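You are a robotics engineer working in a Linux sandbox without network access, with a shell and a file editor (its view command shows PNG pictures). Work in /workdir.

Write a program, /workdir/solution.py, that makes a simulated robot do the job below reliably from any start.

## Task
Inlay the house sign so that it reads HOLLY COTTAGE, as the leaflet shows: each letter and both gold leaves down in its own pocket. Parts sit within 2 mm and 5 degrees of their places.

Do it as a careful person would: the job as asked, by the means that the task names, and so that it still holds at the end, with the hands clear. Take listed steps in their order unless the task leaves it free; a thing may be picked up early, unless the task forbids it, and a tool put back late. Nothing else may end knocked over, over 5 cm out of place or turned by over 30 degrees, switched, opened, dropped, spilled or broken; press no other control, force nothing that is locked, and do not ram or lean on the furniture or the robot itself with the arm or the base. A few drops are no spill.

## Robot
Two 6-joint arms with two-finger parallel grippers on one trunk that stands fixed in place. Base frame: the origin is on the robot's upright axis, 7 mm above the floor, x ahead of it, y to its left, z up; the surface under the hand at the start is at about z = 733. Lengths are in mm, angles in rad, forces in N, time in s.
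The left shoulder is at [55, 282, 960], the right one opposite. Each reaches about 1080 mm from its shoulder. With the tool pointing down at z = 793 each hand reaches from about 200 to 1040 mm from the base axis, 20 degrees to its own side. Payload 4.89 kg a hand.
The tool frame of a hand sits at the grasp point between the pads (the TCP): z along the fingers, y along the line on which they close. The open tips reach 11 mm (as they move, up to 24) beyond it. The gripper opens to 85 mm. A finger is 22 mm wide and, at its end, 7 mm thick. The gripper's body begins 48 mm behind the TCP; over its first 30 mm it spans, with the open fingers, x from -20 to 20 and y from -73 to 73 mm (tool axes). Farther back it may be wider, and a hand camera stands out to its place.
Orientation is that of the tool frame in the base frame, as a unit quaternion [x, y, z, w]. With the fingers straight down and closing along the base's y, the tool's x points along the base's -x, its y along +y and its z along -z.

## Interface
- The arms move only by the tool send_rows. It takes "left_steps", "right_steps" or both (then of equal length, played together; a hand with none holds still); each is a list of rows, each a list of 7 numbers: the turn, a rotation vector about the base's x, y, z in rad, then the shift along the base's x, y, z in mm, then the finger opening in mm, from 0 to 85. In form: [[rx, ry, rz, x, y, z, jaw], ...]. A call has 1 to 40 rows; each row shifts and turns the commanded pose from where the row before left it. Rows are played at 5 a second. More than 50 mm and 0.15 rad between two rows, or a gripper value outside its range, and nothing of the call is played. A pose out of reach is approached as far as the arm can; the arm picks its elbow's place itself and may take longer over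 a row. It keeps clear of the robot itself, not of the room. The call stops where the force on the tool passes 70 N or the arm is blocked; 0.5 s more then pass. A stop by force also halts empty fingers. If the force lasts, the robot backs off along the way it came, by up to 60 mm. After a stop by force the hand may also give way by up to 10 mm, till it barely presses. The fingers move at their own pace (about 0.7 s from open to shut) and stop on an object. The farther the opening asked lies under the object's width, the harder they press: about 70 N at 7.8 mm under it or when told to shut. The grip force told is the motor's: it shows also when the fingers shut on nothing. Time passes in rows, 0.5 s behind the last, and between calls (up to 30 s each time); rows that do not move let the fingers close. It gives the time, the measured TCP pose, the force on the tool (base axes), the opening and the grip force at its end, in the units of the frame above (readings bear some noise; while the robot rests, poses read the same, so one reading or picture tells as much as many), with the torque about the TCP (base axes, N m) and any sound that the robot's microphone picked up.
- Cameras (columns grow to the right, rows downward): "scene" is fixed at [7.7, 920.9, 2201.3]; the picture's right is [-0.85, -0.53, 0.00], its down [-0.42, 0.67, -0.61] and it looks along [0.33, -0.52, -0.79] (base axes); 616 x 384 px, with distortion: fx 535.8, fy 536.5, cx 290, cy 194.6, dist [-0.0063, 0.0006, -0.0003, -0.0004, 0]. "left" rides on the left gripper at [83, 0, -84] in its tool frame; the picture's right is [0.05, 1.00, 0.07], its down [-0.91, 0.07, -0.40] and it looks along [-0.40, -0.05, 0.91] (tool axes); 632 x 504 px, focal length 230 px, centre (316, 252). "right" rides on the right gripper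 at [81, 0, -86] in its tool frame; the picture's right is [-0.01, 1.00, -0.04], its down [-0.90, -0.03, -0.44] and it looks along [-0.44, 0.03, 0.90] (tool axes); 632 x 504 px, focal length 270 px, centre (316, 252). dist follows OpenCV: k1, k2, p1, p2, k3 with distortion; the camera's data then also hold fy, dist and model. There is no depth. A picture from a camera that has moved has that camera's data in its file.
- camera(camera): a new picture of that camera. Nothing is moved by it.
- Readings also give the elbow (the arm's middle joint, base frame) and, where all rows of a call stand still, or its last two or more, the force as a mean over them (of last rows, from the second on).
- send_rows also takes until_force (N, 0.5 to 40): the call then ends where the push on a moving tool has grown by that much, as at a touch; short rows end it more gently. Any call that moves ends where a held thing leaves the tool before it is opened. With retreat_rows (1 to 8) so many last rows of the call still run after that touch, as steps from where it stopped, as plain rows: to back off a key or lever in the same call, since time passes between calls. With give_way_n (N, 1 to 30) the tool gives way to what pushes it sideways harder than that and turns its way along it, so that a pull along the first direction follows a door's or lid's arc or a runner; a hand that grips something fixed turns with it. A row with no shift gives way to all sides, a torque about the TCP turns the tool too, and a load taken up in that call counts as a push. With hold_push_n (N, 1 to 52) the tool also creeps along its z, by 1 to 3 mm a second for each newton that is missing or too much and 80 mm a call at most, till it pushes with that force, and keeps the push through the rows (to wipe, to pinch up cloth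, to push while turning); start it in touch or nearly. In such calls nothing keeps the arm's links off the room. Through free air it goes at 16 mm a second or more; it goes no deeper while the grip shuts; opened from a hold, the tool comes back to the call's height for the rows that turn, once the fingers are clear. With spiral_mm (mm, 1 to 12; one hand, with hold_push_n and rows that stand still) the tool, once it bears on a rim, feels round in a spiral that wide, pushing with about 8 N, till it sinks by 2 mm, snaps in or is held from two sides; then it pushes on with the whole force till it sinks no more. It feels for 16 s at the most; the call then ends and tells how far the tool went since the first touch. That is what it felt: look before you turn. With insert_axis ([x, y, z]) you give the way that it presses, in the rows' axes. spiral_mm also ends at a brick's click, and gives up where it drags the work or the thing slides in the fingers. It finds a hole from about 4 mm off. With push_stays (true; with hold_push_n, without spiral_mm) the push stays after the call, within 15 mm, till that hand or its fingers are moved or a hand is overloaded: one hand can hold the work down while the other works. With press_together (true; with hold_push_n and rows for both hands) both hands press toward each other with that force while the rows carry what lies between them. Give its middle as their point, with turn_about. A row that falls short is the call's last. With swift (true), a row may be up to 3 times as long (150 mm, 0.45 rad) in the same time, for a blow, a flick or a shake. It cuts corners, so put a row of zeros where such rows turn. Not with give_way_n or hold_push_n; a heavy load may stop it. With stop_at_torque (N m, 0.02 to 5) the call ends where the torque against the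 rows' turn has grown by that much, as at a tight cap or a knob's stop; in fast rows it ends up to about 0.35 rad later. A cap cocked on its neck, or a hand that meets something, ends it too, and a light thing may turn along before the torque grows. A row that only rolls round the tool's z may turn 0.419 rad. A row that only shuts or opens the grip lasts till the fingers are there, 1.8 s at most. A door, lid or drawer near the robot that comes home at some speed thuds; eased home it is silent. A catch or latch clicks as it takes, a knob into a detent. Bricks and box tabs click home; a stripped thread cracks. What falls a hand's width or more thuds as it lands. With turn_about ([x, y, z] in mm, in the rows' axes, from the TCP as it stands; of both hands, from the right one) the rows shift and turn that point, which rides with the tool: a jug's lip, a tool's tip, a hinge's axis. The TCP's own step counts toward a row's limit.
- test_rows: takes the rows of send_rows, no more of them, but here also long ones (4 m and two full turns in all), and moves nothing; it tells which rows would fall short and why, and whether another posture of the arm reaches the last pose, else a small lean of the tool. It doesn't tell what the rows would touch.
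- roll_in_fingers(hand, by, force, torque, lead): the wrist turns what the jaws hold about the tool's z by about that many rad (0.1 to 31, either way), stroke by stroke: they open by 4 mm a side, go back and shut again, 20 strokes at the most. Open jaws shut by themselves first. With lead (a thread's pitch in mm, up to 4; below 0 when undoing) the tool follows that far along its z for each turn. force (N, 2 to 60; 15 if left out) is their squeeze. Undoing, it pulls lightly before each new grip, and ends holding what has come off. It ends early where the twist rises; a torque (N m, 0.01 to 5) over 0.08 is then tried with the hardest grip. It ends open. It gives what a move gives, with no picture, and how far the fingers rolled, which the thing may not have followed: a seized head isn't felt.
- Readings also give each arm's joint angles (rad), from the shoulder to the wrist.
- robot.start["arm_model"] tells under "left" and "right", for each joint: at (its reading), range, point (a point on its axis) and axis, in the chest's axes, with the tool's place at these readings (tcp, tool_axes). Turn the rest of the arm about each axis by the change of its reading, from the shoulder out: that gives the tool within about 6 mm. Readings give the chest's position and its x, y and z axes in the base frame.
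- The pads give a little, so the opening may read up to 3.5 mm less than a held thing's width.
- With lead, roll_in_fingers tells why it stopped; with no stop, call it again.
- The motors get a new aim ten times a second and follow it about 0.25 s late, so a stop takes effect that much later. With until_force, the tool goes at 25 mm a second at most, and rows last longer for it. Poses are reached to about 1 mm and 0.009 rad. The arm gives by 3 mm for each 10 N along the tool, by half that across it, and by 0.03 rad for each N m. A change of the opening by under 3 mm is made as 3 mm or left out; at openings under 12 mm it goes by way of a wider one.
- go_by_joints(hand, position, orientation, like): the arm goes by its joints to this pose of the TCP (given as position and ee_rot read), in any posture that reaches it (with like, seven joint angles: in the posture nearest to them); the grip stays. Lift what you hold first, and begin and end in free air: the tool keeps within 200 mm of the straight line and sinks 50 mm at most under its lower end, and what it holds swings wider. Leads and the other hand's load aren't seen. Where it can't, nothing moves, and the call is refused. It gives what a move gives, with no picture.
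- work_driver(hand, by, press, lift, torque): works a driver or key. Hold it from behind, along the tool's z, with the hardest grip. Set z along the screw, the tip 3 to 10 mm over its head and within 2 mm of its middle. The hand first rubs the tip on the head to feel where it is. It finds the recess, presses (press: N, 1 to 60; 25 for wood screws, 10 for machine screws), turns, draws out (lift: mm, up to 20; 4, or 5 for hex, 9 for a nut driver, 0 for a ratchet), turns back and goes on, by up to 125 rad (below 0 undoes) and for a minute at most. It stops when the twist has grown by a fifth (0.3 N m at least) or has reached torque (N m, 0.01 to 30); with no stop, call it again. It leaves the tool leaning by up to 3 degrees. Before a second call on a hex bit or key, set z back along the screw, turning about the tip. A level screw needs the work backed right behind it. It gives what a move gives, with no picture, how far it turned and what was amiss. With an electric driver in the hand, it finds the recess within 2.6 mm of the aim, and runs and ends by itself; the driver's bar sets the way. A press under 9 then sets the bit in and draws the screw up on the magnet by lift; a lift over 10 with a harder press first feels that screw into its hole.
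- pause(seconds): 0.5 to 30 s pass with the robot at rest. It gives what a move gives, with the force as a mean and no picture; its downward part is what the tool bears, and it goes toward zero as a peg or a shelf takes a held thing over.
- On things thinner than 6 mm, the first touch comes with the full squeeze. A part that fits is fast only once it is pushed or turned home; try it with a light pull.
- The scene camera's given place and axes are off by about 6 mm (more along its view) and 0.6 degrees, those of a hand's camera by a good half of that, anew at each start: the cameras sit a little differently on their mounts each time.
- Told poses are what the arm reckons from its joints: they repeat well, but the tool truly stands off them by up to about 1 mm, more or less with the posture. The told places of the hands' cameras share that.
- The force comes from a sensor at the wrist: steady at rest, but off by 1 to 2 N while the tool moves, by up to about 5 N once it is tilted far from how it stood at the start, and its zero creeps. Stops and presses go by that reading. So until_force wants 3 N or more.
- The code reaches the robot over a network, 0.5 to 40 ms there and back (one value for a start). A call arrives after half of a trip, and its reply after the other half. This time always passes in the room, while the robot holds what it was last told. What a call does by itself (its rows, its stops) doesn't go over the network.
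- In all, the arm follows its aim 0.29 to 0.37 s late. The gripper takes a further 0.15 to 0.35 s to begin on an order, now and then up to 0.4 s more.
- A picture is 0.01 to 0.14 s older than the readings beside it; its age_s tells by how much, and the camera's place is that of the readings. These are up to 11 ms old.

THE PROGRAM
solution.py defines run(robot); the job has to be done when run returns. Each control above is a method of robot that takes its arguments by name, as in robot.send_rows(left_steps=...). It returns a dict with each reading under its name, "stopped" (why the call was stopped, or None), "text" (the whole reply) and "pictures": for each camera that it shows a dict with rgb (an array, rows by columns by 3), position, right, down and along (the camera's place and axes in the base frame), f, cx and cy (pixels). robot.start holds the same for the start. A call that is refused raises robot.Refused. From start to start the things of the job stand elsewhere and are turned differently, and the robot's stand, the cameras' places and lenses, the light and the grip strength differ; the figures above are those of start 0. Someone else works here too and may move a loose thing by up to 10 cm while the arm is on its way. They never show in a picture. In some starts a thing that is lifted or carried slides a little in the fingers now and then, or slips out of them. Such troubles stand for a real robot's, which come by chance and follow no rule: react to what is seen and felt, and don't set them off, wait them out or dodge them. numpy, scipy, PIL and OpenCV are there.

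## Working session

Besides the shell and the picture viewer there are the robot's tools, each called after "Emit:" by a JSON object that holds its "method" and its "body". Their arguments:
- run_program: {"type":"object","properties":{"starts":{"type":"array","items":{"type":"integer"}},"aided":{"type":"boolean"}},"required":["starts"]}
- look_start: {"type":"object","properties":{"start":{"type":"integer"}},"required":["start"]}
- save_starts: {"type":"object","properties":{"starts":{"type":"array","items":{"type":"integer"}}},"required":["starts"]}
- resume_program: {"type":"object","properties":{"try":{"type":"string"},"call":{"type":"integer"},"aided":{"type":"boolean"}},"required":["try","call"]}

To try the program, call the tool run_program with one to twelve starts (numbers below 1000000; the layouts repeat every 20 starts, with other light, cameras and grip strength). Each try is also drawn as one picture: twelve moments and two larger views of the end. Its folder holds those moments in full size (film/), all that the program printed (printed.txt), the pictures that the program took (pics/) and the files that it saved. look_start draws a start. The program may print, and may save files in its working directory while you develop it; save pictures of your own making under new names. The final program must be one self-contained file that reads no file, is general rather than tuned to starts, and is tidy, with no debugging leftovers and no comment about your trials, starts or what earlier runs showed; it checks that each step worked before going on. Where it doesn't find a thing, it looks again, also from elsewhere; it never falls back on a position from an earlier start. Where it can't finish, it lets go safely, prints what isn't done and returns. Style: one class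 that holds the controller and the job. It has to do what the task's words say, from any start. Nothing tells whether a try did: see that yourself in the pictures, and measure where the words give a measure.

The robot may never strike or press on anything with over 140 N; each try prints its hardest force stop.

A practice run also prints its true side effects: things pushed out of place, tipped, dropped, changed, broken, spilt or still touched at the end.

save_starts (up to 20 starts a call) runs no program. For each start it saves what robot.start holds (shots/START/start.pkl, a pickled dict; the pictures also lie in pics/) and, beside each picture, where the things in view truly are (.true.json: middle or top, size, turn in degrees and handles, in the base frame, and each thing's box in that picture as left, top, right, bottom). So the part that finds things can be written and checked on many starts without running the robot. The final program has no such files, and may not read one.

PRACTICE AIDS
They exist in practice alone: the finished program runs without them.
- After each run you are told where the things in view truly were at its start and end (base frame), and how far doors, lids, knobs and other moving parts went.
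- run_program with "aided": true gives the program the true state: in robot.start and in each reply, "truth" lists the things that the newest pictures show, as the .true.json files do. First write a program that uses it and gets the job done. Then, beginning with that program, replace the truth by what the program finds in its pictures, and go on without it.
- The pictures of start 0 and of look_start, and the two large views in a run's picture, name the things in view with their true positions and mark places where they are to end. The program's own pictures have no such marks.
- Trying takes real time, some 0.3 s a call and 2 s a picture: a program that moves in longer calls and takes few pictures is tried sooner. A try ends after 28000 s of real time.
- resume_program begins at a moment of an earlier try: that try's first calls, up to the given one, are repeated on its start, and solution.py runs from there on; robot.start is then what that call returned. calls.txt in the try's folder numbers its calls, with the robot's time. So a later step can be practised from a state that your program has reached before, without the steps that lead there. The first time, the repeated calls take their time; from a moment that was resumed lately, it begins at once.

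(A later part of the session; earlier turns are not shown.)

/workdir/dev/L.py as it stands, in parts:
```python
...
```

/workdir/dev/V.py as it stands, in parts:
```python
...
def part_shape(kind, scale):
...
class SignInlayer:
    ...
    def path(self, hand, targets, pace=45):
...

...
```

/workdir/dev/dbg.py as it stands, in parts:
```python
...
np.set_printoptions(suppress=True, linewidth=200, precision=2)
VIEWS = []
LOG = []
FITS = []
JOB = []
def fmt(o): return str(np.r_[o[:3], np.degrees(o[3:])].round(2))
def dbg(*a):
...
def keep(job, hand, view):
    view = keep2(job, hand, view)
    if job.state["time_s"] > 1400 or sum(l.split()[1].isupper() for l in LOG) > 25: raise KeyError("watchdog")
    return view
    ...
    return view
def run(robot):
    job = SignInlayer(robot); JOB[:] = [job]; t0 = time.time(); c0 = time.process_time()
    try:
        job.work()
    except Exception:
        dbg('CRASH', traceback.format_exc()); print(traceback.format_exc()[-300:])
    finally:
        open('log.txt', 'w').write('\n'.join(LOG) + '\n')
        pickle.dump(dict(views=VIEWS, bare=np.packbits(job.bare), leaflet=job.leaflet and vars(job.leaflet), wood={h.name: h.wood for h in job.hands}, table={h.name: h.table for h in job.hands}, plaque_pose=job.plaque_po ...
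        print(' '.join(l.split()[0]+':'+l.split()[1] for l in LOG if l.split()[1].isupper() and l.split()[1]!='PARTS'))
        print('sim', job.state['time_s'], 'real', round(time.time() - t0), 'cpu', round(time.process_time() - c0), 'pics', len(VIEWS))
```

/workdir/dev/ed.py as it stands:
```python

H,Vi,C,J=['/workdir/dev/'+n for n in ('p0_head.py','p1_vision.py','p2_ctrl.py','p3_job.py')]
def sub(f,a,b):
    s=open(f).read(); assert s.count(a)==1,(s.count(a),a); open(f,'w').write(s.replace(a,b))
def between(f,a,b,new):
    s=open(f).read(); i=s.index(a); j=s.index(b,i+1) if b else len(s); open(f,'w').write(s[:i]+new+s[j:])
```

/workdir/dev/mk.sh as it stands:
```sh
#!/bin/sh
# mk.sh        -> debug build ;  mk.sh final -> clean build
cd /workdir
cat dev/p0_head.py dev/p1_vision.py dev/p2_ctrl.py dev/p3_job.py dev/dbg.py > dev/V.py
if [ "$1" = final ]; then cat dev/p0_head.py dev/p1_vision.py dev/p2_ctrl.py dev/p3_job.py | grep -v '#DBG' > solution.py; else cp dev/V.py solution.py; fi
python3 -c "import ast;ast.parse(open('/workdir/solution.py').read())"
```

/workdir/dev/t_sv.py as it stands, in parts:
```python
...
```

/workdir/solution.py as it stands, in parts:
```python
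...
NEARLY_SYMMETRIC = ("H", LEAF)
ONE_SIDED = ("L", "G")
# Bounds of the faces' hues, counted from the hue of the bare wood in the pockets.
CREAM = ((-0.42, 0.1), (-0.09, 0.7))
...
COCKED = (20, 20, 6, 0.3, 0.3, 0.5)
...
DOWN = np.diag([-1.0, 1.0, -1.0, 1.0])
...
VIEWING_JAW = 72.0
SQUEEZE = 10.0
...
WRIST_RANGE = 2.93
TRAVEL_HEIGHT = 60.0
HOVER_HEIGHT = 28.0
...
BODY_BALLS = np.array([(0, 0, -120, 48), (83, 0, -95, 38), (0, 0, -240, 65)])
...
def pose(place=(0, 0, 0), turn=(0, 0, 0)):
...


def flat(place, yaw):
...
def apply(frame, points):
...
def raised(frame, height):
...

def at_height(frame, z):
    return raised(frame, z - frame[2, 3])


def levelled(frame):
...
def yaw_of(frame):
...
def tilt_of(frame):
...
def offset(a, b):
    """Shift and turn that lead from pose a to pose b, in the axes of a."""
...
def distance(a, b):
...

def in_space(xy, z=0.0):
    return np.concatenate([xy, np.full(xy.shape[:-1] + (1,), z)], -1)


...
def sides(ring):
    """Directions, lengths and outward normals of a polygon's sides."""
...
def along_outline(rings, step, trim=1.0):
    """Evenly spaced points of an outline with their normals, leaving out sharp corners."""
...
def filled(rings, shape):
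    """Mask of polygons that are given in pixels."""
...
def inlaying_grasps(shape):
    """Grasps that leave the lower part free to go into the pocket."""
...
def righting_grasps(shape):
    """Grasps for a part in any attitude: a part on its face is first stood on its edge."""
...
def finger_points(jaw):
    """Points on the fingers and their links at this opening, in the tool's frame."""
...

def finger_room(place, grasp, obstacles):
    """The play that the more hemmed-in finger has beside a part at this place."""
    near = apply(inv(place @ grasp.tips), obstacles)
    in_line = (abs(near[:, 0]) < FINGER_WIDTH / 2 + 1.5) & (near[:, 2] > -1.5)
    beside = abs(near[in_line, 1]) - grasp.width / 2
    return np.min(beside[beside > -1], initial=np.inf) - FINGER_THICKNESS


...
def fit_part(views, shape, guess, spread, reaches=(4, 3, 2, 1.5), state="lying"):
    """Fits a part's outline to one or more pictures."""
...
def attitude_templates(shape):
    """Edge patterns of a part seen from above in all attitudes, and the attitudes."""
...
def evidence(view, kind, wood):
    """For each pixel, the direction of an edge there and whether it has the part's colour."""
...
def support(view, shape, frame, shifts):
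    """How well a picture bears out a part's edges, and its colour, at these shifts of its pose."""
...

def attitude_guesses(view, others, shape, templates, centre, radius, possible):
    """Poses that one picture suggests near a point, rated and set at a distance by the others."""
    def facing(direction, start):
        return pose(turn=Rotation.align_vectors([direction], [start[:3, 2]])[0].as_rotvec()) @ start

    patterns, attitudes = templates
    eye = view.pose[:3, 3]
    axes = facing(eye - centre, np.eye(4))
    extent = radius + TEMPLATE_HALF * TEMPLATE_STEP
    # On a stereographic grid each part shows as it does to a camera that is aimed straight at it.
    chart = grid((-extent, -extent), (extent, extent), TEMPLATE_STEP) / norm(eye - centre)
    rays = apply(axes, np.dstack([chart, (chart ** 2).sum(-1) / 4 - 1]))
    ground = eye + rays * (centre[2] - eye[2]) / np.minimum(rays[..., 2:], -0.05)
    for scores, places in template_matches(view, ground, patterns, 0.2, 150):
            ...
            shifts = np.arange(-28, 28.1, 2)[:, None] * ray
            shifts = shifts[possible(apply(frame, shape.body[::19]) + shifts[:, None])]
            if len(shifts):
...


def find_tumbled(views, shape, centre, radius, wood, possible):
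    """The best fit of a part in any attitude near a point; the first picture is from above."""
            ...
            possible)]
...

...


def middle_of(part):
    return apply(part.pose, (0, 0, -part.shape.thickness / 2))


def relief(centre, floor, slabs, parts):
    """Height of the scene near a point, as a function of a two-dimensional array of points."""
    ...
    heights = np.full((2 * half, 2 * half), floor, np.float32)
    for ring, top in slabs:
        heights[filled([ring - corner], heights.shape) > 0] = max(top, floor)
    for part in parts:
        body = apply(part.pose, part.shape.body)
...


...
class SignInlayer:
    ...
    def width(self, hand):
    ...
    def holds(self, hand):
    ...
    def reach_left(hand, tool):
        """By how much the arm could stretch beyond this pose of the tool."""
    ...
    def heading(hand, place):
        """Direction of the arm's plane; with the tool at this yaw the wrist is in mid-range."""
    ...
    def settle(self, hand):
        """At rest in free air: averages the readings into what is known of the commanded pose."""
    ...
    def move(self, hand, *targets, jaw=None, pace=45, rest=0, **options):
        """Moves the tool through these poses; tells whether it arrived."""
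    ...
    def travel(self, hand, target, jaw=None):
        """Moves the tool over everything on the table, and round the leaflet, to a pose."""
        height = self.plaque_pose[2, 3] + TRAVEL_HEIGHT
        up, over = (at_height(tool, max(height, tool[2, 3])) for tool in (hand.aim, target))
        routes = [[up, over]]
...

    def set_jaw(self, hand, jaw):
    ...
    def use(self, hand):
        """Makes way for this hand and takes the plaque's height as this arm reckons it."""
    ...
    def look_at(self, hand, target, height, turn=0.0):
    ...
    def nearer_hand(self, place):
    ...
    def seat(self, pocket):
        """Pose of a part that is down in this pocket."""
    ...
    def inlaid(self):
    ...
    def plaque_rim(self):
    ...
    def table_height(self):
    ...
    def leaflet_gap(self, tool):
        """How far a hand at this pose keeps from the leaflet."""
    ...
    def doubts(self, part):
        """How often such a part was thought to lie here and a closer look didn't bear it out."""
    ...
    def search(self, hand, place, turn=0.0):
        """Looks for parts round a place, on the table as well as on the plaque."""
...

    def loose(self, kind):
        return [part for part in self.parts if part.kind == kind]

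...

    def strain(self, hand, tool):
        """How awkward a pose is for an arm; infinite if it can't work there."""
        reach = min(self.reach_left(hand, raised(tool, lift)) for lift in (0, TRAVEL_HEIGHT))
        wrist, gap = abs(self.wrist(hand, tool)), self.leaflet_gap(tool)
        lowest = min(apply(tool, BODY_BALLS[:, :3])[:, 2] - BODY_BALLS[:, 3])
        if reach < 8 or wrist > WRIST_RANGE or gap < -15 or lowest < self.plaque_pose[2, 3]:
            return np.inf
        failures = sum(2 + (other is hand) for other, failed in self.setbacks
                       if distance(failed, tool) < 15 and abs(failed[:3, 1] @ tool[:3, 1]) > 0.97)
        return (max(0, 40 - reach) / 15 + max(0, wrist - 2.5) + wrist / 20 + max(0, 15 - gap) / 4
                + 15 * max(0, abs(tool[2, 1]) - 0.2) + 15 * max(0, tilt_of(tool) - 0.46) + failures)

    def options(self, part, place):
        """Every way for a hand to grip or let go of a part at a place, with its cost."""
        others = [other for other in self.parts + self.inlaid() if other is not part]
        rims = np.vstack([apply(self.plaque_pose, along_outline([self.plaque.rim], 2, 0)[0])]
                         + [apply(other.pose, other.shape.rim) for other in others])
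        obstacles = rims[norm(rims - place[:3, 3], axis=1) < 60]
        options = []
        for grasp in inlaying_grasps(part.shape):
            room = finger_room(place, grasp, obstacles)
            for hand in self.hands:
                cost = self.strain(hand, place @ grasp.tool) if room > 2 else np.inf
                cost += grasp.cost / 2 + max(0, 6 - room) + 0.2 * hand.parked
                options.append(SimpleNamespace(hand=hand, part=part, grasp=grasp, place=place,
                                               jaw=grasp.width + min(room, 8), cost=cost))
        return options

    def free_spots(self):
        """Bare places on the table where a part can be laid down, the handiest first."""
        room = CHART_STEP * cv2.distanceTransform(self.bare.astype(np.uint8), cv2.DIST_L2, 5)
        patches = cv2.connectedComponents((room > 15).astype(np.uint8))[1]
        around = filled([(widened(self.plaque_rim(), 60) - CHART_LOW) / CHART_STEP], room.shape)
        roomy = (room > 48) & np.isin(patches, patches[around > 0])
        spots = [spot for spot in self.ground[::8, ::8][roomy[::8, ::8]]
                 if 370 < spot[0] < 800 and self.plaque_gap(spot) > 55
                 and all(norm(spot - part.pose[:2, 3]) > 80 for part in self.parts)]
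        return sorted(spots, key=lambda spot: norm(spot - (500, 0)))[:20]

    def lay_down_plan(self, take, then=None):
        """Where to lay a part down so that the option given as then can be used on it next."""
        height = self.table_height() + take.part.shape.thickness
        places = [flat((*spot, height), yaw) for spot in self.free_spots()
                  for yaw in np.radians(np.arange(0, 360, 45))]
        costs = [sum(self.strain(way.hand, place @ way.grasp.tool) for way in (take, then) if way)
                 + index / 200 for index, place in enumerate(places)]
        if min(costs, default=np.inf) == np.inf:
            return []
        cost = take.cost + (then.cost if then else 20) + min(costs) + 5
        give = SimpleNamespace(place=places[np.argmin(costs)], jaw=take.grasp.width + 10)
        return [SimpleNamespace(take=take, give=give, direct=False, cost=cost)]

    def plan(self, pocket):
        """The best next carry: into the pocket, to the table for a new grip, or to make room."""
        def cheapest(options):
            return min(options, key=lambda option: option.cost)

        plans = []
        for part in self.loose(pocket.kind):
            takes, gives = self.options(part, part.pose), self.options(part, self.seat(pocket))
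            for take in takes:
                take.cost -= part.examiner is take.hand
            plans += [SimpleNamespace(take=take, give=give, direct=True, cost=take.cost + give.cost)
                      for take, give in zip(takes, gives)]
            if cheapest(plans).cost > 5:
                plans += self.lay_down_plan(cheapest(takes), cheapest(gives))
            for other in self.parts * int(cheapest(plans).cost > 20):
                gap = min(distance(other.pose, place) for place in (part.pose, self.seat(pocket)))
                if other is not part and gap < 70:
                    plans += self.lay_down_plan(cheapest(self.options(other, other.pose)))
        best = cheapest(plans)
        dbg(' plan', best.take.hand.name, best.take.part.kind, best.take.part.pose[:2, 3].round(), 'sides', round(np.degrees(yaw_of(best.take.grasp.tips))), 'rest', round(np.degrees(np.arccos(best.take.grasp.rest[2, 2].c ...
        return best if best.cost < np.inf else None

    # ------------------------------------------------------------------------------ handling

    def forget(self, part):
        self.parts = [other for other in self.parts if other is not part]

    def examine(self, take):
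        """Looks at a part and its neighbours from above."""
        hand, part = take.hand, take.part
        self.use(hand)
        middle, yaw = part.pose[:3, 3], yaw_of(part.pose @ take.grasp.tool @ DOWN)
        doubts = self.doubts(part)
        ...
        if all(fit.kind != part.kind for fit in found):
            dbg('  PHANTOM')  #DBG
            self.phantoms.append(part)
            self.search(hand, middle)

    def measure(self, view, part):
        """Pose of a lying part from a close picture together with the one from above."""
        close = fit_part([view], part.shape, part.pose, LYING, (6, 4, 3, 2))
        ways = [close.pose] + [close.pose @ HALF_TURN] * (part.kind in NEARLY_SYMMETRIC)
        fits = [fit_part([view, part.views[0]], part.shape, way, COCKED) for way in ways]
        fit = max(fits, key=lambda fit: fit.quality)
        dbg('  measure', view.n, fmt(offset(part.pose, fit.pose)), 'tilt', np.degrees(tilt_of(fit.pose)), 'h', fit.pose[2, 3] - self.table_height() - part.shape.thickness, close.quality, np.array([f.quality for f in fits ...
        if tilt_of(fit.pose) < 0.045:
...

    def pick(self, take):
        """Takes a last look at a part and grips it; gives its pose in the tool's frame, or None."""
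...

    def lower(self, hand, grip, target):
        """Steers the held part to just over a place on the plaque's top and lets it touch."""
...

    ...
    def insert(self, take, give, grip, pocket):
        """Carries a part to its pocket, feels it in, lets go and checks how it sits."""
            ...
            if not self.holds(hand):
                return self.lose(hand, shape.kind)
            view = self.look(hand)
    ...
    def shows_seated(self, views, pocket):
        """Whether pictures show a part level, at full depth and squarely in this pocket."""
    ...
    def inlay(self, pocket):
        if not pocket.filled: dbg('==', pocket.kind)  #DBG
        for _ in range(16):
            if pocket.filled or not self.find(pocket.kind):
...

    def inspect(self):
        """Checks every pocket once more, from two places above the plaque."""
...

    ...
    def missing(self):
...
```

```bash
cd /workdir/dev && cat > e6.py <<'EOF'
from ed import *
sub(H,'ONE_SIDED = ("L", "G")\n','')
# ---- vision
sub(Vi,'''def finger_room(place, grasp, obstacles):''','''def free_play(tool, width, heights):
    """How far each finger can open from this width before one of them meets the relief."""
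    if tool[2, 2] > -0.53:
        return 0
    fingers = apply(tool, [finger_points(width + 2 * play) for play in range(15)])
    return np.cumprod((fingers[..., 2] > heights(fingers) + 1).all(1)).sum() - 1


def finger_room(place, grasp, obstacles):''')
sub(Vi,'''def attitude_guesses(view, others, shape, templates, centre, radius, possible):''','''def has_room(bodies, heights):
    """Which of these sets of points don't reach deep into the relief."""
    return (bodies[..., 2] < heights(bodies) - 6).mean(1) < 0.1


def attitude_guesses(view, others, shape, templates, centre, radius, heights):''')
sub(Vi,'shifts[possible(apply(frame, shape.body[::19]) + shifts[:, None])]','shifts[has_room(apply(frame, shape.body[::19]) + shifts[:, None], heights)]')
between(Vi,'def find_tumbled(','def middle_of','''def find_tumbled(views, lost, centre, radius, wood, heights):
    """The best fit of a lost part in any attitude near a point; the first picture is from above."""
    def best_fits(sources, place, within):
        guesses = [guess for view in sources for guess in attitude_guesses(
            view, [other for other in views if other is not view], shape, templates, place, within,
            heights)]
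        for _, guess in sorted(guesses, key=lambda guess: -guess[0])[:30]:
            fit = fit_part(views, shape, guess, COCKED, (5, 4, 3, 2, 1.5), "tumbled")
            if has_room(apply(fit.pose, shape.body[None, ::19]), heights):
                fit.quality += 0.5 * np.mean([support(view, shape, fit.pose, np.zeros((1, 3)))[1]
                                              for view in views])
                yield fit

    shape = lost.shape
    templates = attitude_templates(shape)
    for view in views:
        view.evidence = evidence(view, shape.kind, wood)
    fits, places = list(best_fits(views[:1], centre, radius)), []
    for fit in sorted(fits, key=lambda fit: -fit.quality):
        place = middle_of(fit)
        if len(places) < 3 and all(norm(place - other) > 25 for other in places):
            places.append(place)
            fits += best_fits(views[1:], place, 18)
    FITS[:] = sorted(fits, key=lambda fit: -fit.quality)  #DBG
    # Of the attitudes that look alike, the one nearest to the last known is the most likely.
    return max(fits, key=lambda fit: fit.quality - 0.01 * norm(offset(lost.pose, fit.pose)[3:]),
               default=None)


''')
# ---- controller
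sub(C,'''        height = self.plaque_pose[2, 3] + TRAVEL_HEIGHT
''','''        height = self.plaque_pose[2, 3] + TRAVEL_HEIGHT + 45 * bool(self.tumbled())
''')
between(C,'    def loose(self, kind):',None,'''    def heights(self, centre, without=None):
        """The relief of the table, the plaque and the known parts round a point."""
        return relief(centre, self.table_height(), self.plaque_rim(), self.plaque_pose[2, 3],
                      [part for part in self.parts + self.inlaid() if part is not without])

    def hunt(self, hand, place, lost, radius=130):
        """Looks round a place from all sides for a part that may rest in any attitude."""
        centre = in_space(place[:2], self.table_height() + 32)
        views = [self.look_at(hand, centre, 115 + radius)]
        for turn in (-2.4, -0.8, 0.8, 2.4):
            back = 100 * flat((0, 0, 0), self.heading(hand, centre) + turn)[:3, 0]
            views.append(self.look_at(hand, centre - back, 175, turn))
        part = find_tumbled(views, lost, centre, radius, hand.wood, self.heights(centre))
        note_hunt(self, views, lost, centre, radius, part)  #DBG
        if part and part.quality > 0.45:
            part.examiner = hand if norm(middle_of(part)[:2] - centre[:2]) < 45 else None
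            self.parts.append(part)

    def loose(self, kind):
        return [part for part in self.parts if part.kind == kind]

    def tumbled(self):
        return [part for part in self.parts if part.tumbled]

    def lacks(self, kind):
        return len(self.loose(kind)) < self.missing().count(kind)

    def recover(self, hand, lost):
        """Looks for a part round the place where it was last known."""
        self.phantoms.append(lost)
        place = middle_of(lost)
        self.search(hand, place)
        if self.lacks(lost.kind):
            self.search(hand, place, 2.0)
        if self.lacks(lost.kind):
            self.hunt(hand, place, lost)

    def find(self, kind):
        """Looks from ever more places till a part of this kind is known."""
        places = [self.plaque_pose[:3, 3] + (ahead, aside * side, 0)
                  for ahead, aside in SEARCH_PLACES for side in (1, -1)]
        traces = [part for part in self.phantoms if part.kind == kind][-2:]
        looks = [(self.search, place, 0.0) for place in places]
        looks += [(self.hunt, middle_of(lost) + shift, lost) for lost in traces
                  for shift in ((0, 110, 0), (0, -110, 0), (-110, 0, 0), (110, 0, 0))]
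        looks += [(self.search, place, 2.0) for place in places]
        for look, place, how in looks:
            if self.loose(kind):
                break
            place[0] = max(place[0], 380)
            look(self.nearer_hand(place), place, how)
        return bool(self.loose(kind))
''')
sub(Vi,'def relief(centre, floor, slabs, parts):','def relief(centre, floor, plaque_rim, plaque_top, parts):')
sub(Vi,'''    for ring, top in slabs:
        heights[filled([ring - corner], heights.shape) > 0] = max(top, floor)
''','''    heights[filled([plaque_rim - corner], heights.shape) > 0] = plaque_top
''')
# ---- job
between(J,'    def strain(self','    def free_spots','''    def strain(self, hand, tool):
        """How awkward a pose is for an arm; infinite if it can't work there."""
        reach = min(self.reach_left(hand, raised(tool, lift)) for lift in (0, TRAVEL_HEIGHT))
        tilt, gap = tilt_of(tool), self.leaflet_gap(tool)
        wrist = abs(self.wrist(hand, tool)) + 0.3 * tilt ** 2
        lowest = min(apply(tool, BODY_BALLS[:, :3])[:, 2] - BODY_BALLS[:, 3])
        if reach < 8 or wrist > WRIST_RANGE or gap < -15 or lowest < self.plaque_pose[2, 3]:
            return np.inf
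        inward = -tool[:3, 2] @ flat((0, 0, 0), self.heading(hand, tool[:3, 3]))[:3, 0]
        failures = sum(2 + (other is hand) for other, failed in self.setbacks
                       if distance(failed, tool) < 15 and abs(failed[:3, 1] @ tool[:3, 1]) > 0.97)
        excess = ((40 - reach) / 15, wrist - 2.5, wrist / 20, (15 - gap) / 4, 5 * (inward - 0.3),
                  15 * (abs(tool[2, 1]) - 0.2), 15 * (tilt - 0.46), failures)
        return sum(max(0, amount) for amount in excess)

    def grasps_with_room(self, part, place):
        """The grasps that suit a part at a place, each with the play that the fingers have."""
        if part.tumbled:
            heights = self.heights(place[:3, 3], part)
            return [(grasp, free_play(place @ grasp.tool, grasp.width, heights))
                    for grasp in righting_grasps(part.shape)]
        others = [other for other in self.parts + self.inlaid() if other is not part]
        rims = np.vstack([apply(self.plaque_pose, along_outline([self.plaque.rim], 2, 0)[0])]
                         + [apply(other.pose, other.shape.rim) for other in others])
        obstacles = rims[norm(rims - place[:3, 3], axis=1) < 60]
        return [(grasp, min(8, finger_room(place, grasp, obstacles)))
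                for grasp in inlaying_grasps(part.shape)]

    def options(self, part, place):
        """Every way for a hand to grip or let go of a part at a place, with its cost."""
        options = []
        for (grasp, room), hand in product(self.grasps_with_room(part, place), self.hands):
            cost = self.strain(hand, place @ grasp.tool) if room > 2 else np.inf
            cost += grasp.cost / 2 + max(0, 6 - room) + 0.2 * hand.parked
            options.append(SimpleNamespace(hand=hand, part=part, grasp=grasp, place=place,
                                           jaw=grasp.width + room, cost=cost))
        return options

    def takes(self, part):
        """The options for picking a part up, in favour of the hand that has examined it."""
        options = self.options(part, part.pose)
        for option in options:
            option.cost -= part.examiner is option.hand
        return options

''')
between(J,'    def lay_down_plan','    # ------------------------------------------------------------------------------ handling','''    def lay_down_plan(self, take, then=None):
        """Where to lay a part down so that the option given as then can be used on it next."""
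        places = [flat((*spot, self.table_height()), yaw) @ take.grasp.rest
                  for spot in self.free_spots() for yaw in np.radians(np.arange(0, 360, 45))]
        costs = [sum(self.strain(way.hand, place @ way.grasp.tool) for way in (take, then) if way)
                 + index / 200 for index, place in enumerate(places)]
        for index in np.argsort(costs):
            tool = raised(places[index], 5) @ take.grasp.tool
            if free_play(tool, take.grasp.width, self.heights(tool[:3, 3], take.part)) >= 5:
                give = SimpleNamespace(place=places[index], jaw=take.grasp.width + 10)
                cost = take.cost + (then.cost if then else 20) + costs[index] + 5
                return [SimpleNamespace(take=take, give=give, direct=False, cost=cost)]
        return []

    def inlaying_plans(self, part, pocket):
        """Carries that bring a part on: into the pocket, down for a new grip, or to make room."""
        takes, gives = self.takes(part), self.options(part, self.seat(pocket))
        plans = [SimpleNamespace(take=take, give=give, direct=True, cost=take.cost + give.cost)
                 for take, give in zip(takes, gives)]
        if cheapest(plans).cost > 5:
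            plans += self.lay_down_plan(cheapest(takes), cheapest(gives))
        for other in self.parts * int(cheapest(plans).cost > 20):
            gap = min(distance(other.pose, place) for place in (part.pose, self.seat(pocket)))
            if other is not part and gap < 70:
                plans += self.lay_down_plan(cheapest(self.takes(other)))
        return plans

    def plan(self, pocket):
        """The best next carry, or None; a part that has tumbled is set right before all else."""
        plans = [plan for part in self.tumbled()
                 for plan in self.lay_down_plan(cheapest(self.takes(part))) if plan.cost < np.inf]
        plans = plans or [plan for part in self.loose(pocket.kind) if not part.tumbled
                          for plan in self.inlaying_plans(part, pocket) if plan.cost < np.inf]
        best = cheapest(plans)  #DBG
        if best is None: dbg('  NOPLAN')  #DBG
        else: dbg(' plan', best.take.hand.name, best.take.part.kind, best.take.part.pose[:2, 3].round(), 'sides', round(np.degrees(yaw_of(best.take.grasp.tips))), 'rest', round(np.degrees(np.arccos(best.take.grasp.rest[2, 2].clip(-1, 1)))), 'tooltilt', round(np.degrees(tilt_of(best.take.part.pose @ best.take.grasp.tool))), 'room', best.take.jaw - best.take.grasp.width, 'gcost', best.take.grasp.cost, 'direct', best.direct, best.cost)  #DBG
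        return cheapest(plans)

''')
sub(Vi,'''def in_space(xy, z=0.0):''','''def cheapest(options):
    return min(options, key=lambda option: option.cost, default=None)


def in_space(xy, z=0.0):''')
sub(Vi,'''def at_height(frame, z):''','''def backed_off(tool, way):
    return tool @ pose((0, 0, -way))


def at_height(frame, z):''')
sub(J,'''            dbg('  PHANTOM')  #DBG
            self.phantoms.append(part)
            self.search(hand, middle)
''','''            dbg('  PHANTOM')  #DBG
            self.recover(hand, part)

    def examine_tumbled(self, take):
        """Looks at a part from all sides."""
        self.forget(take.part)
        known = len(self.parts)
        self.hunt(take.hand, middle_of(take.part), take.part, 45)
        if len(self.parts) == known:
            self.recover(take.hand, take.part)
''')
between(J,'    def pick(self, take):','    def lower(self','''    def confirm(self, hand, part):
        """Takes a last look at a part; tells whether it is to be gripped as planned."""
        view = self.look(hand)
        for pocket in self.plaque.pockets:
            if pocket.kind == part.kind and distance(self.seat(pocket), part.pose) < 5:
                pocket.filled = self.shows_seated([view, part.views[0]], pocket)
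                if pocket.filled:
                    self.forget(part)
                    return False
        if part.tumbled:
            return True
        fit = self.measure(view, part)
        if fit is None:
            dbg('  MEASURE FAILED')  #DBG
            part.examiner, part.tumbled = None, self.doubts(part) > 0
            self.phantoms.append(part)
            return False
        change, part.pose = offset(part.pose, fit.pose), fit.pose
        if tilt_of(part.pose) > 0.35:
            dbg('  STEEP')  #DBG
            part.examiner, part.tumbled = None, True
        return not part.tumbled and norm(change[:2]) < 5 and norm(change[3:]) < 0.2

    def pick(self, take):
        """Grips a part; gives its pose in the tool's frame, or None."""
        hand, part, grasp = take.hand, take.part, take.grasp
        hover = backed_off(grasp.tool, HOVER_HEIGHT)
        if not self.travel(hand, part.pose @ hover, take.jaw if part.tumbled else VIEWING_JAW):
            self.setbacks.append((hand, part.pose @ grasp.tool))
            return None
        if not self.confirm(hand, part):
            return None
        part.examiner = None
        self.move(hand, part.pose @ hover, jaw=take.jaw, rest=4)
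        self.move(hand, part.pose @ grasp.tool, pace=5, until_force=6)
        if norm(offset(part.pose @ grasp.tool, self.tool(hand))[:3]) < 4:
            self.set_jaw(hand, max(0, grasp.width - SQUEEZE))
            dbg('  grip', grasp.width, self.width(hand), self.state[hand.name + '_grasp_force'], self.state[hand.name + '_ft_force'])  #DBG
            if abs(self.width(hand) - grasp.width) < (4.5 if part.tumbled else 2.5):
                self.forget(part)
                miss = offset(part.pose @ grasp.tool, self.tool(hand))
                return pose(-miss[:3] * (1, 0, 1)) @ inv(grasp.tool)
        dbg('  PICK FAILED', fmt(offset(part.pose @ grasp.tool, self.tool(hand))), self.state['stopped'])  #DBG
        self.setbacks.append((hand, part.pose @ grasp.tool))
        self.let_go(hand, take.jaw)
        return None

    def let_go(self, hand, jaw):
        """Takes the push off, opens the fingers a little and withdraws."""
        if hand.aim[2, 3] < self.tool(hand)[2, 3] - 0.7:
            self.move(hand, at_height(hand.aim, self.tool(hand)[2, 3]))
        self.set_jaw(hand, jaw)
        self.move(hand, backed_off(hand.aim, 22))
        self.move(hand, raised(hand.aim, 14 + 30 * abs(hand.aim[2, 1])), jaw=VIEWING_JAW, rest=3)
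        self.settle(hand)

    def lose(self, hand, part, grip):
        """Looks for a part that has left the fingers."""
        dbg('  LOST', part.kind, hand.aim[:3, 3], self.width(hand), (self.state['stopped'] or '')[:60])  #DBG
        part.pose = hand.aim @ grip
        self.move(hand, raised(hand.aim, 45))
        self.recover(hand, part)

    def lay_down(self, take, give, grip):
        """Carries a part to a free place, lowers it till it touches the table and lets go."""
        hand, part = take.hand, take.part
        lowest = apply(hand.aim @ grip, part.shape.body)[:, 2].min() - self.table_height()
        self.move(hand, raised(hand.aim, max(25, 55 - lowest)), pace=20)
        if self.holds(hand):
            self.travel(hand, raised(give.place, 55) @ inv(grip))
        if self.holds(hand):
            self.move(hand, raised(give.place, 14) @ inv(grip), pace=20)
        if not self.holds(hand):
            return self.lose(hand, part, grip)
        self.move(hand, raised(hand.aim, -20), pace=4, until_force=5)
        part.pose = self.tool(hand) @ grip
        dbg('  laid', fmt(offset(give.place, part.pose)), (self.state['stopped'] or '')[:40])  #DBG
        part.tumbled = part.pose[2, 2] < 0.5
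        if not part.tumbled:
            part.pose = at_height(levelled(part.pose), self.table_height() + part.shape.thickness)
        self.parts.append(part)
        self.let_go(hand, give.jaw)

''')
sub(J,'return self.lose(hand, shape.kind)','return self.lose(hand, take.part, grip)')
between(J,'        for _ in range(16):','    def inspect','''        for _ in range(30):
            if pocket.filled or not self.find(pocket.kind):
                return
            plan = self.plan(pocket)
            if plan is None:
                return
            take = plan.take
            self.use(take.hand)
            if take.part.examiner is not take.hand:
                examine = self.examine_tumbled if take.part.tumbled else self.examine
                examine(take)
                continue
            grip = self.pick(take)
            if grip is not None and plan.direct and test_drop(self, take, grip, pocket): continue  #DBG
            if grip is not None and plan.direct:
                self.insert(take, plan.give, grip, pocket)
            elif grip is not None:
                self.lay_down(take, plan.give, grip)

''')
sub(J,'''        hand, part = take.hand, take.part
        self.use(hand)
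        middle, yaw''','''        hand, part = take.hand, take.part
        middle, yaw''')
EOF
python3 e6.py && python3 - <<'EOF'
s=open('/workdir/dev/dbg.py').read()
s=s.replace('''def run(robot):''','''HUNTS = []
DROPPED = []
RNG = np.random.default_rng()
def note_hunt(job, views, lost, centre, radius, part):
    HUNTS.append(dict(ids=[v.n for v in views], kind=lost.kind, lost=lost.pose, centre=centre, radius=radius, best=part and (part.pose, part.quality), parts=[(p.kind, p.pose) for p in job.parts + job.inlaid()], table=job.table_height()))
    other = [f.quality for f in FITS if part and norm(middle_of(f) - middle_of(part)) > 20]
    dbg('  hunt', len(HUNTS) - 1, lost.kind, radius, [v.n for v in views], part and (middle_of(part) - (0, 0, job.table_height())).round(1), part and 'tilt %.0f' % np.degrees(np.arccos(part.pose[2, 2].clip(-1, 1))), part and part.quality, 'elsewhere', max(other, default=0.0))
def test_drop(job, take, grip, pocket):
    if not DROP_TEST or any(p is pocket for p in DROPPED): return False
    DROPPED.append(pocket)
    if RNG.random() > DROP_TEST: return False
    hand = take.hand
    rim = apply(job.plaque_pose, along_outline([job.plaque.rim], 5, 0)[0])
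    for _ in range(200):
        u = RNG.random()
        if u < 0.45 or not job.inlaid(): p = rim[RNG.integers(len(rim))] + RNG.normal(0, 7, 3)
        else: p = job.inlaid()[RNG.integers(len(job.inlaid()))].pose[:3, 3] + RNG.normal(0, 22, 3)
        tool = flat((p[0], p[1], job.plaque_pose[2, 3] + 68), RNG.uniform(-3.14, 3.14)) @ DOWN @ pose(turn=np.r_[RNG.uniform(-DROP_TILT, DROP_TILT, 2), 0])
        if job.strain(hand, tool) < 20 and job.leaflet_gap(tool) > 25 and job.reach_left(hand, levelled(tool @ DOWN) @ DOWN) > 25: break
    job.travel(hand, tool)
    job.set_jaw(hand, take.grasp.width + 25)
    dbg('  testdrop', pocket.kind, tool[:3, 3], np.degrees(tilt_of(tool)))
    job.lose(hand, take.part, grip)
    return True
def run(robot):''')
s=s.replace('''if job.state["time_s"] > 1400 or sum(l.split()[1].isupper() for l in LOG) > 25:''','''if job.state["time_s"] > (2600 if DROP_TEST else 1600) or sum(l.split()[1].isupper() for l in LOG) > (60 if DROP_TEST else 30):''')
s=s.replace('VIEWS = []\n','VIEWS = []\nDROP_TEST, DROP_TILT = 0.7, 0.6\n',1)
s=s.replace('dict(views=VIEWS,','dict(views=VIEWS, hunts=HUNTS,')
open('/workdir/dev/dbg.py','w').write(s)
EOF
cd /workdir && sh dev/mk.sh && python3 -m pyflakes solution.py; grep -n "part_templates\|find_parts" dev/t_sv.py | head; ls runs | tail -8
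```

```text
4:    R=load(run); T=part_templates([part_shape(k,R.scale) for k in OUTLINES])
9:        for f in find_parts(v,T,c,210):
011_start36
011_start37
012_start21
012_start24
012_start28
012_start33
012_start34
012_start39
python3.13: No module named pyflakes
```

```bash
cd /workdir && grep -c "def hunt\|def recover\|def confirm\|def free_play\|def test_drop\|def examine_tumbled" solution.py && grep -n "DROP_TEST, DROP_TILT" solution.py && cat dev/t_sv.py && python3 -c "
import sys; sys.path.insert(0,'dev')
import V, time, numpy as np
sh=V.part_shape('A',.95); t=time.time(); g=V.righting_grasps(sh); print(len(g), time.time()-t)
h=V.relief(np.array([500,0,0.]),0.,np.array([[600,0],[700,0],[700,100.]]),23.,[])
P=V.pose((500,0,21),(np.pi/2,0,0)); t=time.time(); print([int(V.free_play(P@x.tool,x.width,h)) for x in g[::2]], time.time()-t)
"
```

```text
6
1799:DROP_TEST, DROP_TILT = 0.7, 0.6
from L import *
tiles=[]
for run,ids in (('007_start8',(5,6,12,13)),('007_start14',(6,12))):
    R=load(run); T=part_templates([part_shape(k,R.scale) for k in OUTLINES])
    for i in ids:
        v=R.view(i); P=v.plaque_pose; side=1 if v.hand=='left' else -1
        c=P[:3,3]+((-170 if i in(5,12) else 90),310*side,-4.5)
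        img=v.rgb.copy().astype(np.uint8)
        for f in find_parts(v,T,c,210):
            draw(img,v,f.shape,f.pose); p=project(v,f.pose[:3,3]).astype(int)
            cv2.putText(img,f'{f.quality:.2f}/{f.match:.2f}',(p[0]-25,p[1]-24),0,.38,(0,255,255))
        tiles.append(img)
save('a.png',sheet(tiles,3))
132 0.013605117797851562
[0, 0, 0, 0, 0, 0, 0, 0, 0, 0, 0, 0, 0, 0, 0, 0, -1, 0, 0, 0, 0, 0, 0, 0, 0, 14, 0, 0, 0, 0, 0, 0, 0, 0, 0, 0, 14, 14, 14, 14, 14, 14, 14, 0, 0, 0, 0, 0, 0, 0, 0, 0, 0, 0, -1, 0, 14, 0, 0, 0, 0, 0, 0, 0, 0, 0] 0.03443169593811035
```

Emit:
{"method": "run_program", "body": {"starts": [39,1]}}

```text
start 39: the program ran to its end; ended at 2359 s after 977 calls; force stops 0; side effects: none; picture: runs/013_start39/film.png
truly, at the start (base frame, mm): house sign plaque middle [733.0, 127.0, 762.0], turned 179.0 degrees; letter h inlay middle [630.0, 454.0, 764.0], turned -130.0 degrees; letter o inlay middle [797.0, 399.0, 764.0], turned 63.0 degrees; letter l inlay middle [730.0, 538.0, 767.0], turned 160.0 degrees; letter l inlay middle [829.0, -208.0, 764.0], turned 3.0 degrees; letter y inlay middle [631.0, -228.0, 758.0], turned -59.0 degrees; letter c inlay middle [724.0, 431.0, 764.0], turned 39.0 degrees; letter o inlay middle [538.0, 344.0, 758.0], turned -36.0 degrees; letter t inlay middle [531.0, 506.0, 758.0], turned -47.0 degrees; letter t inlay middle [751.0, -237.0, 764.0], turned -127.0 degrees; letter a inlay middle [878.0, -58.0, 768.0], turned 73.0 degrees; letter g inlay middle [590.0, -91.0, 758.0], turned 175.0 degrees; letter e inlay middle [826.0, -121.0, 764.0], turned -80.0 degrees; holly leaf inlay middle [802.0, 525.0, 764.0], turned 108.0 degrees; holly leaf inlay middle [902.0, -147.0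, 764.0], turned -130.0 degrees; first letter board middle [721.0, 455.0, 755.0], turned -80.0 degrees
truly, at the end (base frame, mm): house sign plaque middle [734.0, 127.0, 762.0], turned 179.0 degrees; letter h inlay middle [813.0, 96.0, 776.0], turned 179.0 degrees; letter o inlay middle [817.0, 172.0, 776.0], turned -1.0 degrees; letter l inlay middle [728.0, 97.0, 776.0], turned 178.0 degrees; letter l inlay middle [496.0, 53.0, 765.0], turned -126.0 degrees; letter y inlay middle [654.0, 100.0, 776.0], turned 179.0 degrees; letter c inlay middle [862.0, 171.0, 776.0], turned 179.0 degrees; letter o inlay middle [770.0, 97.0, 776.0], turned -1.0 degrees; letter t inlay middle [774.0, 173.0, 776.0], turned 179.0 degrees; letter t inlay middle [732.0, 174.0, 776.0], turned 179.0 degrees; letter a inlay middle [692.0, 175.0, 776.0], turned 179.0 degrees; letter g inlay middle [647.0, 175.0, 776.0], turned 179.0 degrees; letter e inlay middle [606.0, 176.0, 776.0], turned 179.0 degrees; holly leaf inlay middle [867.0, 94.0, 776.0], turned -41.0 degrees; holly leaf inlay middle [600.0, 100.0, 776.0], turned -142.0 degrees; yellow cloth middle [436.0, 787.0, 769.0], its own corners [[523.0, 853.0, 750.0], [429.0, 800.0, 750.0], [328.0, 696.0, 750.0], [432.0, 887.0, 750.0]], 28% lying open
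Not inlaid: L
118:LOST 146:BLOCKED 146:LOST 222:MEASURE 239:BLOCKED 239:LOST 295:LOST 425:PHANTOM 511:PHANTOM 597:PHANTOM 684:PHANTOM 771:PHANTOM 854:PHANTOM 939:PHANTOM 1024:PHANTOM 1109:PHANTOM 1193:PHANTOM 1269:PHANTOM 1350:PHANTOM 1431:PHANTOM 1565:LOST 1718:UNSEATED 1759:LOST 1820:LOST 1996:LOST 2063:PICK 2231:LOST 2309:UNSEATED 2313:PHANTOM 2322:PHANTOM 2326:NOPLAN 2335:UNSEATED 2339:PHANTOM 2343:NOPLAN 2352:UNSEATED
sim 2358.8 real 2630 cpu 604 pics 279

start 1: the program ran to its end; ended at 2604 s after 1025 calls; force stops 0; side effects: none; picture: runs/013_start1/film.png
truly, at the start (base frame, mm): house sign plaque middle [701.0, -45.0, 743.0], turned -1.0 degrees; letter h inlay middle [737.0, 300.0, 745.0], turned -59.0 degrees; letter o inlay middle [831.0, 172.0, 745.0], turned 88.0 degrees; letter l inlay middle [761.0, 259.0, 745.0], turned 77.0 degrees; letter l inlay middle [731.0, -317.0, 745.0], turned -103.0 degrees; letter y inlay middle [470.0, -327.0, 739.0], turned -177.0 degrees; letter c inlay middle [594.0, -303.0, 745.0], turned -55.0 degrees; letter o inlay middle [579.0, 166.0, 739.0], turned 108.0 degrees; letter t inlay middle [751.0, -279.0, 745.0], turned -82.0 degrees; letter t inlay middle [648.0, -378.0, 745.0], turned -11.0 degrees; letter a inlay middle [684.0, 261.0, 745.0], turned -51.0 degrees; letter g inlay middle [766.0, 191.0, 745.0], turned -169.0 degrees; letter e inlay middle [702.0, -270.0, 748.0], turned 1.0 degrees; holly leaf inlay middle [831.0, 279.0, 745.0], turned -179.0 degrees; holly leaf inlay middle [781.0, -336.0, 745.0], turned 124.0 degrees; second letter board middle [695.0, -355.0, 738.0], turned -81.0 degrees
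truly, at the end (base frame, mm): house sign plaque middle [701.0, -45.0, 743.0], turned -1.0 degrees; letter h inlay middle [630.0, -17.0, 755.0], turned -1.0 degrees; letter o inlay middle [670.0, -19.0, 755.0], turned -1.0 degrees; letter l inlay middle [706.0, -19.0, 755.0], turned -1.0 degrees; letter y inlay middle [771.0, -21.0, 755.0], turned -1.0 degrees; letter c inlay middle [588.0, -84.0, 755.0], turned 0.0 degrees; letter o inlay middle [627.0, -84.0, 755.0], turned 179.0 degrees; letter t inlay middle [665.0, -85.0, 755.0], turned -1.0 degrees; letter t inlay middle [593.0, 44.0, 739.0], turned -61.0 degrees; letter a inlay middle [737.0, -87.0, 755.0], turned -1.0 degrees; letter g inlay middle [777.0, -88.0, 755.0], turned -1.0 degrees; letter e inlay middle [814.0, -89.0, 755.0], turned -1.0 degrees; holly leaf inlay middle [834.0, 43.0, 744.0], turned 15.0 degrees; holly leaf inlay middle [584.0, -16.0, 755.0], turned 139.0 degrees; house sign leaflet middle [1011.0, -48.0, 855.0], turned -96.0 degrees; first letter board middle [764.0, 238.0, 738.0], turned -100.0 degrees
ROP_TEST else 1600) or sum(l.split()[1].isupper() for l in LOG) > (60 if DROP_TEST else 30): raise KeyError("watchdog")
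                                                                                                                                    ^^^^^^^^^^^^^^^^^^^^^^^^^^
KeyError: 'watchdog'

144:MEASURE 195:LOST 868:PHANTOM 958:PHANTOM 1051:PHANTOM 1142:PHANTOM 1300:PHANTOM 1309:NOPLAN 1363:LOST 1377:STEEP 1480:LOST 1563:LOST 1576:MEASURE 1607:NOPLAN 1631:LOST 1770:LOST 1774:BLOCKED 2251:LOST 2504:NOPLAN 2540:UNSEATED 2540:UNSEATED 2540:UNSEATED 2540:UNSEATED 2553:PHANTOM 2570:PHANTOM 2581:PHANTOM 2585:NOPLAN 2592:NOPLAN 2596:PHANTOM 2600:NOPLAN 2604:CRASH
sim 2604.3 real 2779 cpu 679 pics 301
```

```bash
cd /workdir && grep -v "  over\|  touch\|  push\|  plaque\|  held\|  seat \|resync\|calib" runs/013_start39/log.txt | cut -c1-230 | awk '$1>100 && $1<620'
```

```text
  104   scan 14 C(724,432,22|0.96,0.91) T(531,506,17|0.98,0.84) H(630,454,22|0.97,0.82)
  104  plan left H [630. 454.] sides 0 rest 0 tooltilt 1 room 8.00 gcost 0.00 direct True -0.96
  108   measure 15 [ 0.05  0.05  0.27  0.86  0.03 -0.08] tilt 0.39 h 5.82 0.94 [0.94 0.86]
  113   grip 43.29 42.90 65.80 [-0.6, -0.1, 0.4]
  118   testdrop H [552.29  85.61 840.52] 21.25
  118   LOST H [552.26  85.53 840.48] 68.70 
  123   scan 16 G(591,-91,15|0.97,0.85)
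  129   scan 17 H(407,44,14|0.97,0.84)
  129  plan left H [407.  44.] sides 0 rest 0 tooltilt 1 room 8.00 gcost 0.00 direct True 0.05
  135   scan 18 H(408,44,16|0.99,0.76)
  135  plan left H [408.  44.] sides 0 rest 0 tooltilt 1 room 8.00 gcost 0.00 direct True -0.96
  137   measure 19 [-0.02 -0.07 -0.    0.15 -0.81 -0.06] tilt 0.26 h -0.63 0.85 [0.89 0.79]
  143   grip 43.29 43.20 62.00 [-0.3, 1.0, 0.7]
  146   BLOCKED left [ 1.48 -1.33 -3.22  0.    0.01 -0.  ] stopped in row 13 (left hand): the held thing left the tool; the commanded pose is now the measured one [811.3  94.1 832.7]
  146   LOST H [811.3  94.1 832.7] 33.90 stopped in row 13 (left hand): the held thing left the tool;
  149   scan 20 A(879,-60,24|0.95,0.60,t9) E(826,-119,24|0.98,0.48)
  156   scan 21 H(684,76,39|0.98,0.77)
  156  plan left H [684.  76.] sides 0 rest 0 tooltilt 0 room 8.00 gcost 0.00 direct True 0.02
  163   scan 22 H(684,76,40|0.98,0.77)
  163  plan left H [684.  76.] sides 0 rest 0 tooltilt 0 room 8.00 gcost 0.00 direct True -0.98
  166   measure 23 [-0.03 -0.05 -0.28 -0.29 -0.08  0.04] tilt 0.22 h 23.55 0.88 [0.93 0.85]
  172   grip 43.29 43.20 65.60 [-0.8, 0.5, 0.4]
  184 == O
  184  plan left O [538. 345.] sides 0 rest 0 tooltilt 0 room 8.00 gcost 0.00 direct True 0.05
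  188   scan 26 O(538,345,16|0.97,0.85)
  188  plan left O [538. 345.] sides 0 rest 0 tooltilt 1 room 8.00 gcost 0.00 direct True -0.95
  191   measure 27 [ 0.05  0.05  0.44 -0.11 -0.05 -0.12] tilt 0.90 h 0.38 0.85 [0.89]
  196   grip 44.82 44.40 65.10 [-1.0, -0.1, -0.3]
  215 == L
  215  plan left L [730. 537.] sides 0 rest 0 tooltilt 7 room 8.00 gcost 0.00 direct True 0.05
  219   scan 30 C(724,432,22|0.97,0.93) L(730,537,25|0.97,0.80) leaf(802,525,23|0.96,0.68)
  219  plan left L [730. 537.] sides 0 rest 0 tooltilt 7 room 8.00 gcost 0.00 direct True -0.95
  222   measure 31 [-0.13  0.02 -0.48  0.47 -1.02 -0.11] tilt 6.73 h 8.32 0.37 [0.62]
  222   MEASURE FAILED
  222  plan left L [730. 537.] sides 0 rest 0 tooltilt 7 room 8.00 gcost 0.00 direct True 0.05
  224   scan 32 L(670,509,22|1.00,0.86) C(724,432,22|0.97,0.90) leaf(802,525,23|0.94,0.69)
  224  plan left L [670. 509.] sides 0 rest 0 tooltilt 3 room 8.00 gcost 0.00 direct True 0.07
  228   scan 33 C(724,432,22|0.97,0.89) L(670,508,23|0.97,0.79)
  228  plan left L [670. 508.] sides 0 rest 0 tooltilt 1 room 8.00 gcost 0.00 direct True -0.93
  230   measure 34 [-0.04 -0.17 -0.59  1.02  1.49 -0.38] tilt 1.61 h 5.94 0.96 [0.95]
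  236   grip 43.29 42.90 65.00 [-0.6, -0.6, 0.4]
  239   BLOCKED left [-0.26 -0.78  0.26 -0.   -0.    0.  ] stopped in row 15 (left hand): the held thing left the tool; the commanded pose is now the measured one [734.4  96.9 829. ]
  239   LOST L [734.4  96.9 829. ] 33.10 stopped in row 15 (left hand): the held thing left the tool;
  243   scan 35 L(715,147,42|0.99,0.79)
  243  plan left L [715. 147.] sides 0 rest 0 tooltilt 0 room 8.00 gcost 0.00 direct True 0.02
  247   scan 36 L(715,148,40|0.98,0.88)
  247  plan left L [715. 148.] sides 0 rest 0 tooltilt 3 room 8.00 gcost 0.00 direct True -0.98
  251   measure 37 [-0.05  0.02 -0.01 -1.85 -1.05  0.3 ] tilt 1.41 h 24.01 0.92 [0.93]
  256   grip 43.29 43.20 75.80 [-1.4, 0.3, 0.7]
  272 == L
  272  plan right L [ 829. -209.] sides 0 rest 0 tooltilt 2 room 8.00 gcost 0.00 direct True 0.63
  282   scan 40 E(827,-121,21|0.97,0.86) L(830,-208,22|0.98,0.81) leaf(902,-147,24|0.98,0.74)
  282  plan right L [ 830. -208.] sides 0 rest 0 tooltilt 2 room 8.00 gcost 0.00 direct True -0.77
  284   measure 41 [ 0.03 -0.21 -0.8   0.91 -2.25  0.  ] tilt 0.94 h 5.19 0.97 [0.88]
  290   grip 43.29 42.90 64.60 [-0.5, 0.4, 0.5]
  295   testdrop L [711.27  92.39 840.72] 33.13
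  295   LOST L [711.21  92.45 840.66] 68.70 
  299   scan 42 
  306   scan 43 
  328   hunt 0 L 130 [44, 45, 46, 47, 48] [669.5 100.8  38.9] tilt 89 0.68 elsewhere 0.29
  328  plan right L [664.  95.] sides 75 rest 45 tooltilt 15 room 14.00 gcost 8.34 direct False 41.77
  380   hunt 1 L 45 [49, 50, 51, 52, 53] [669.5 100.6  38.8] tilt 90 0.72 elsewhere 0.13
  380  plan right L [663.  95.] sides 75 rest 45 tooltilt 15 room 14.00 gcost 8.34 direct False 40.77
  406   grip 16.19 16.50 64.40 [0.6, 1.6, 0.0]
  416   laid [-0.56 -1.03 -1.69 -0.37 -0.02 -0.29] stopped in row 5 (right hand): the force
  420  plan right L [488. -14.] sides 0 rest 0 tooltilt 0 room 8.00 gcost 0.00 direct True 0.08
  425   scan 55 G(591,-91,15|0.95,0.81)
  425   PHANTOM
  429   scan 56 G(591,-91,15|0.97,0.81)
  435   scan 57 
  457   hunt 2 L 130 [58, 59, 60, 61, 62] [495.7 -15.7  14.9] tilt 91 0.65 elsewhere 0.35
  457  plan right L [502. -20.] sides 75 rest 45 tooltilt 15 room 14.00 gcost 8.34 direct False 40.72
  495   grip 16.19 16.50 68.50 [-0.1, 0.9, -0.3]
  502   laid [-0.21  0.05 -1.6  -0.22 -0.05 -0.11] stopped in row 5 (right hand): the force
  506  plan right L [487.  57.] sides 0 rest 0 tooltilt 0 room 8.00 gcost 0.00 direct True 0.08
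  511   scan 64 
  511   PHANTOM
  515   scan 65 G(591,-91,15|0.96,0.81)
  521   scan 66 
  543   hunt 3 L 130 [67, 68, 69, 70, 71] [492.1  56.2  14.7] tilt 90 0.71 elsewhere 0.37
  543  plan right L [499.  52.] sides 75 rest 45 tooltilt 15 room 14.00 gcost 8.34 direct False 40.72
  580   grip 16.19 16.50 69.10 [-0.3, 0.4, -0.3]
  588   laid [-0.86  0.28 -0.97  0.21  0.05  0.12] stopped in row 5 (right hand): the force
  592  plan right L [488. 128.] sides 0 rest 0 tooltilt 0 room 8.00 gcost 0.00 direct True 0.09
  597   scan 73 
  597   PHANTOM
  601   scan 74 
  607   scan 75 
```

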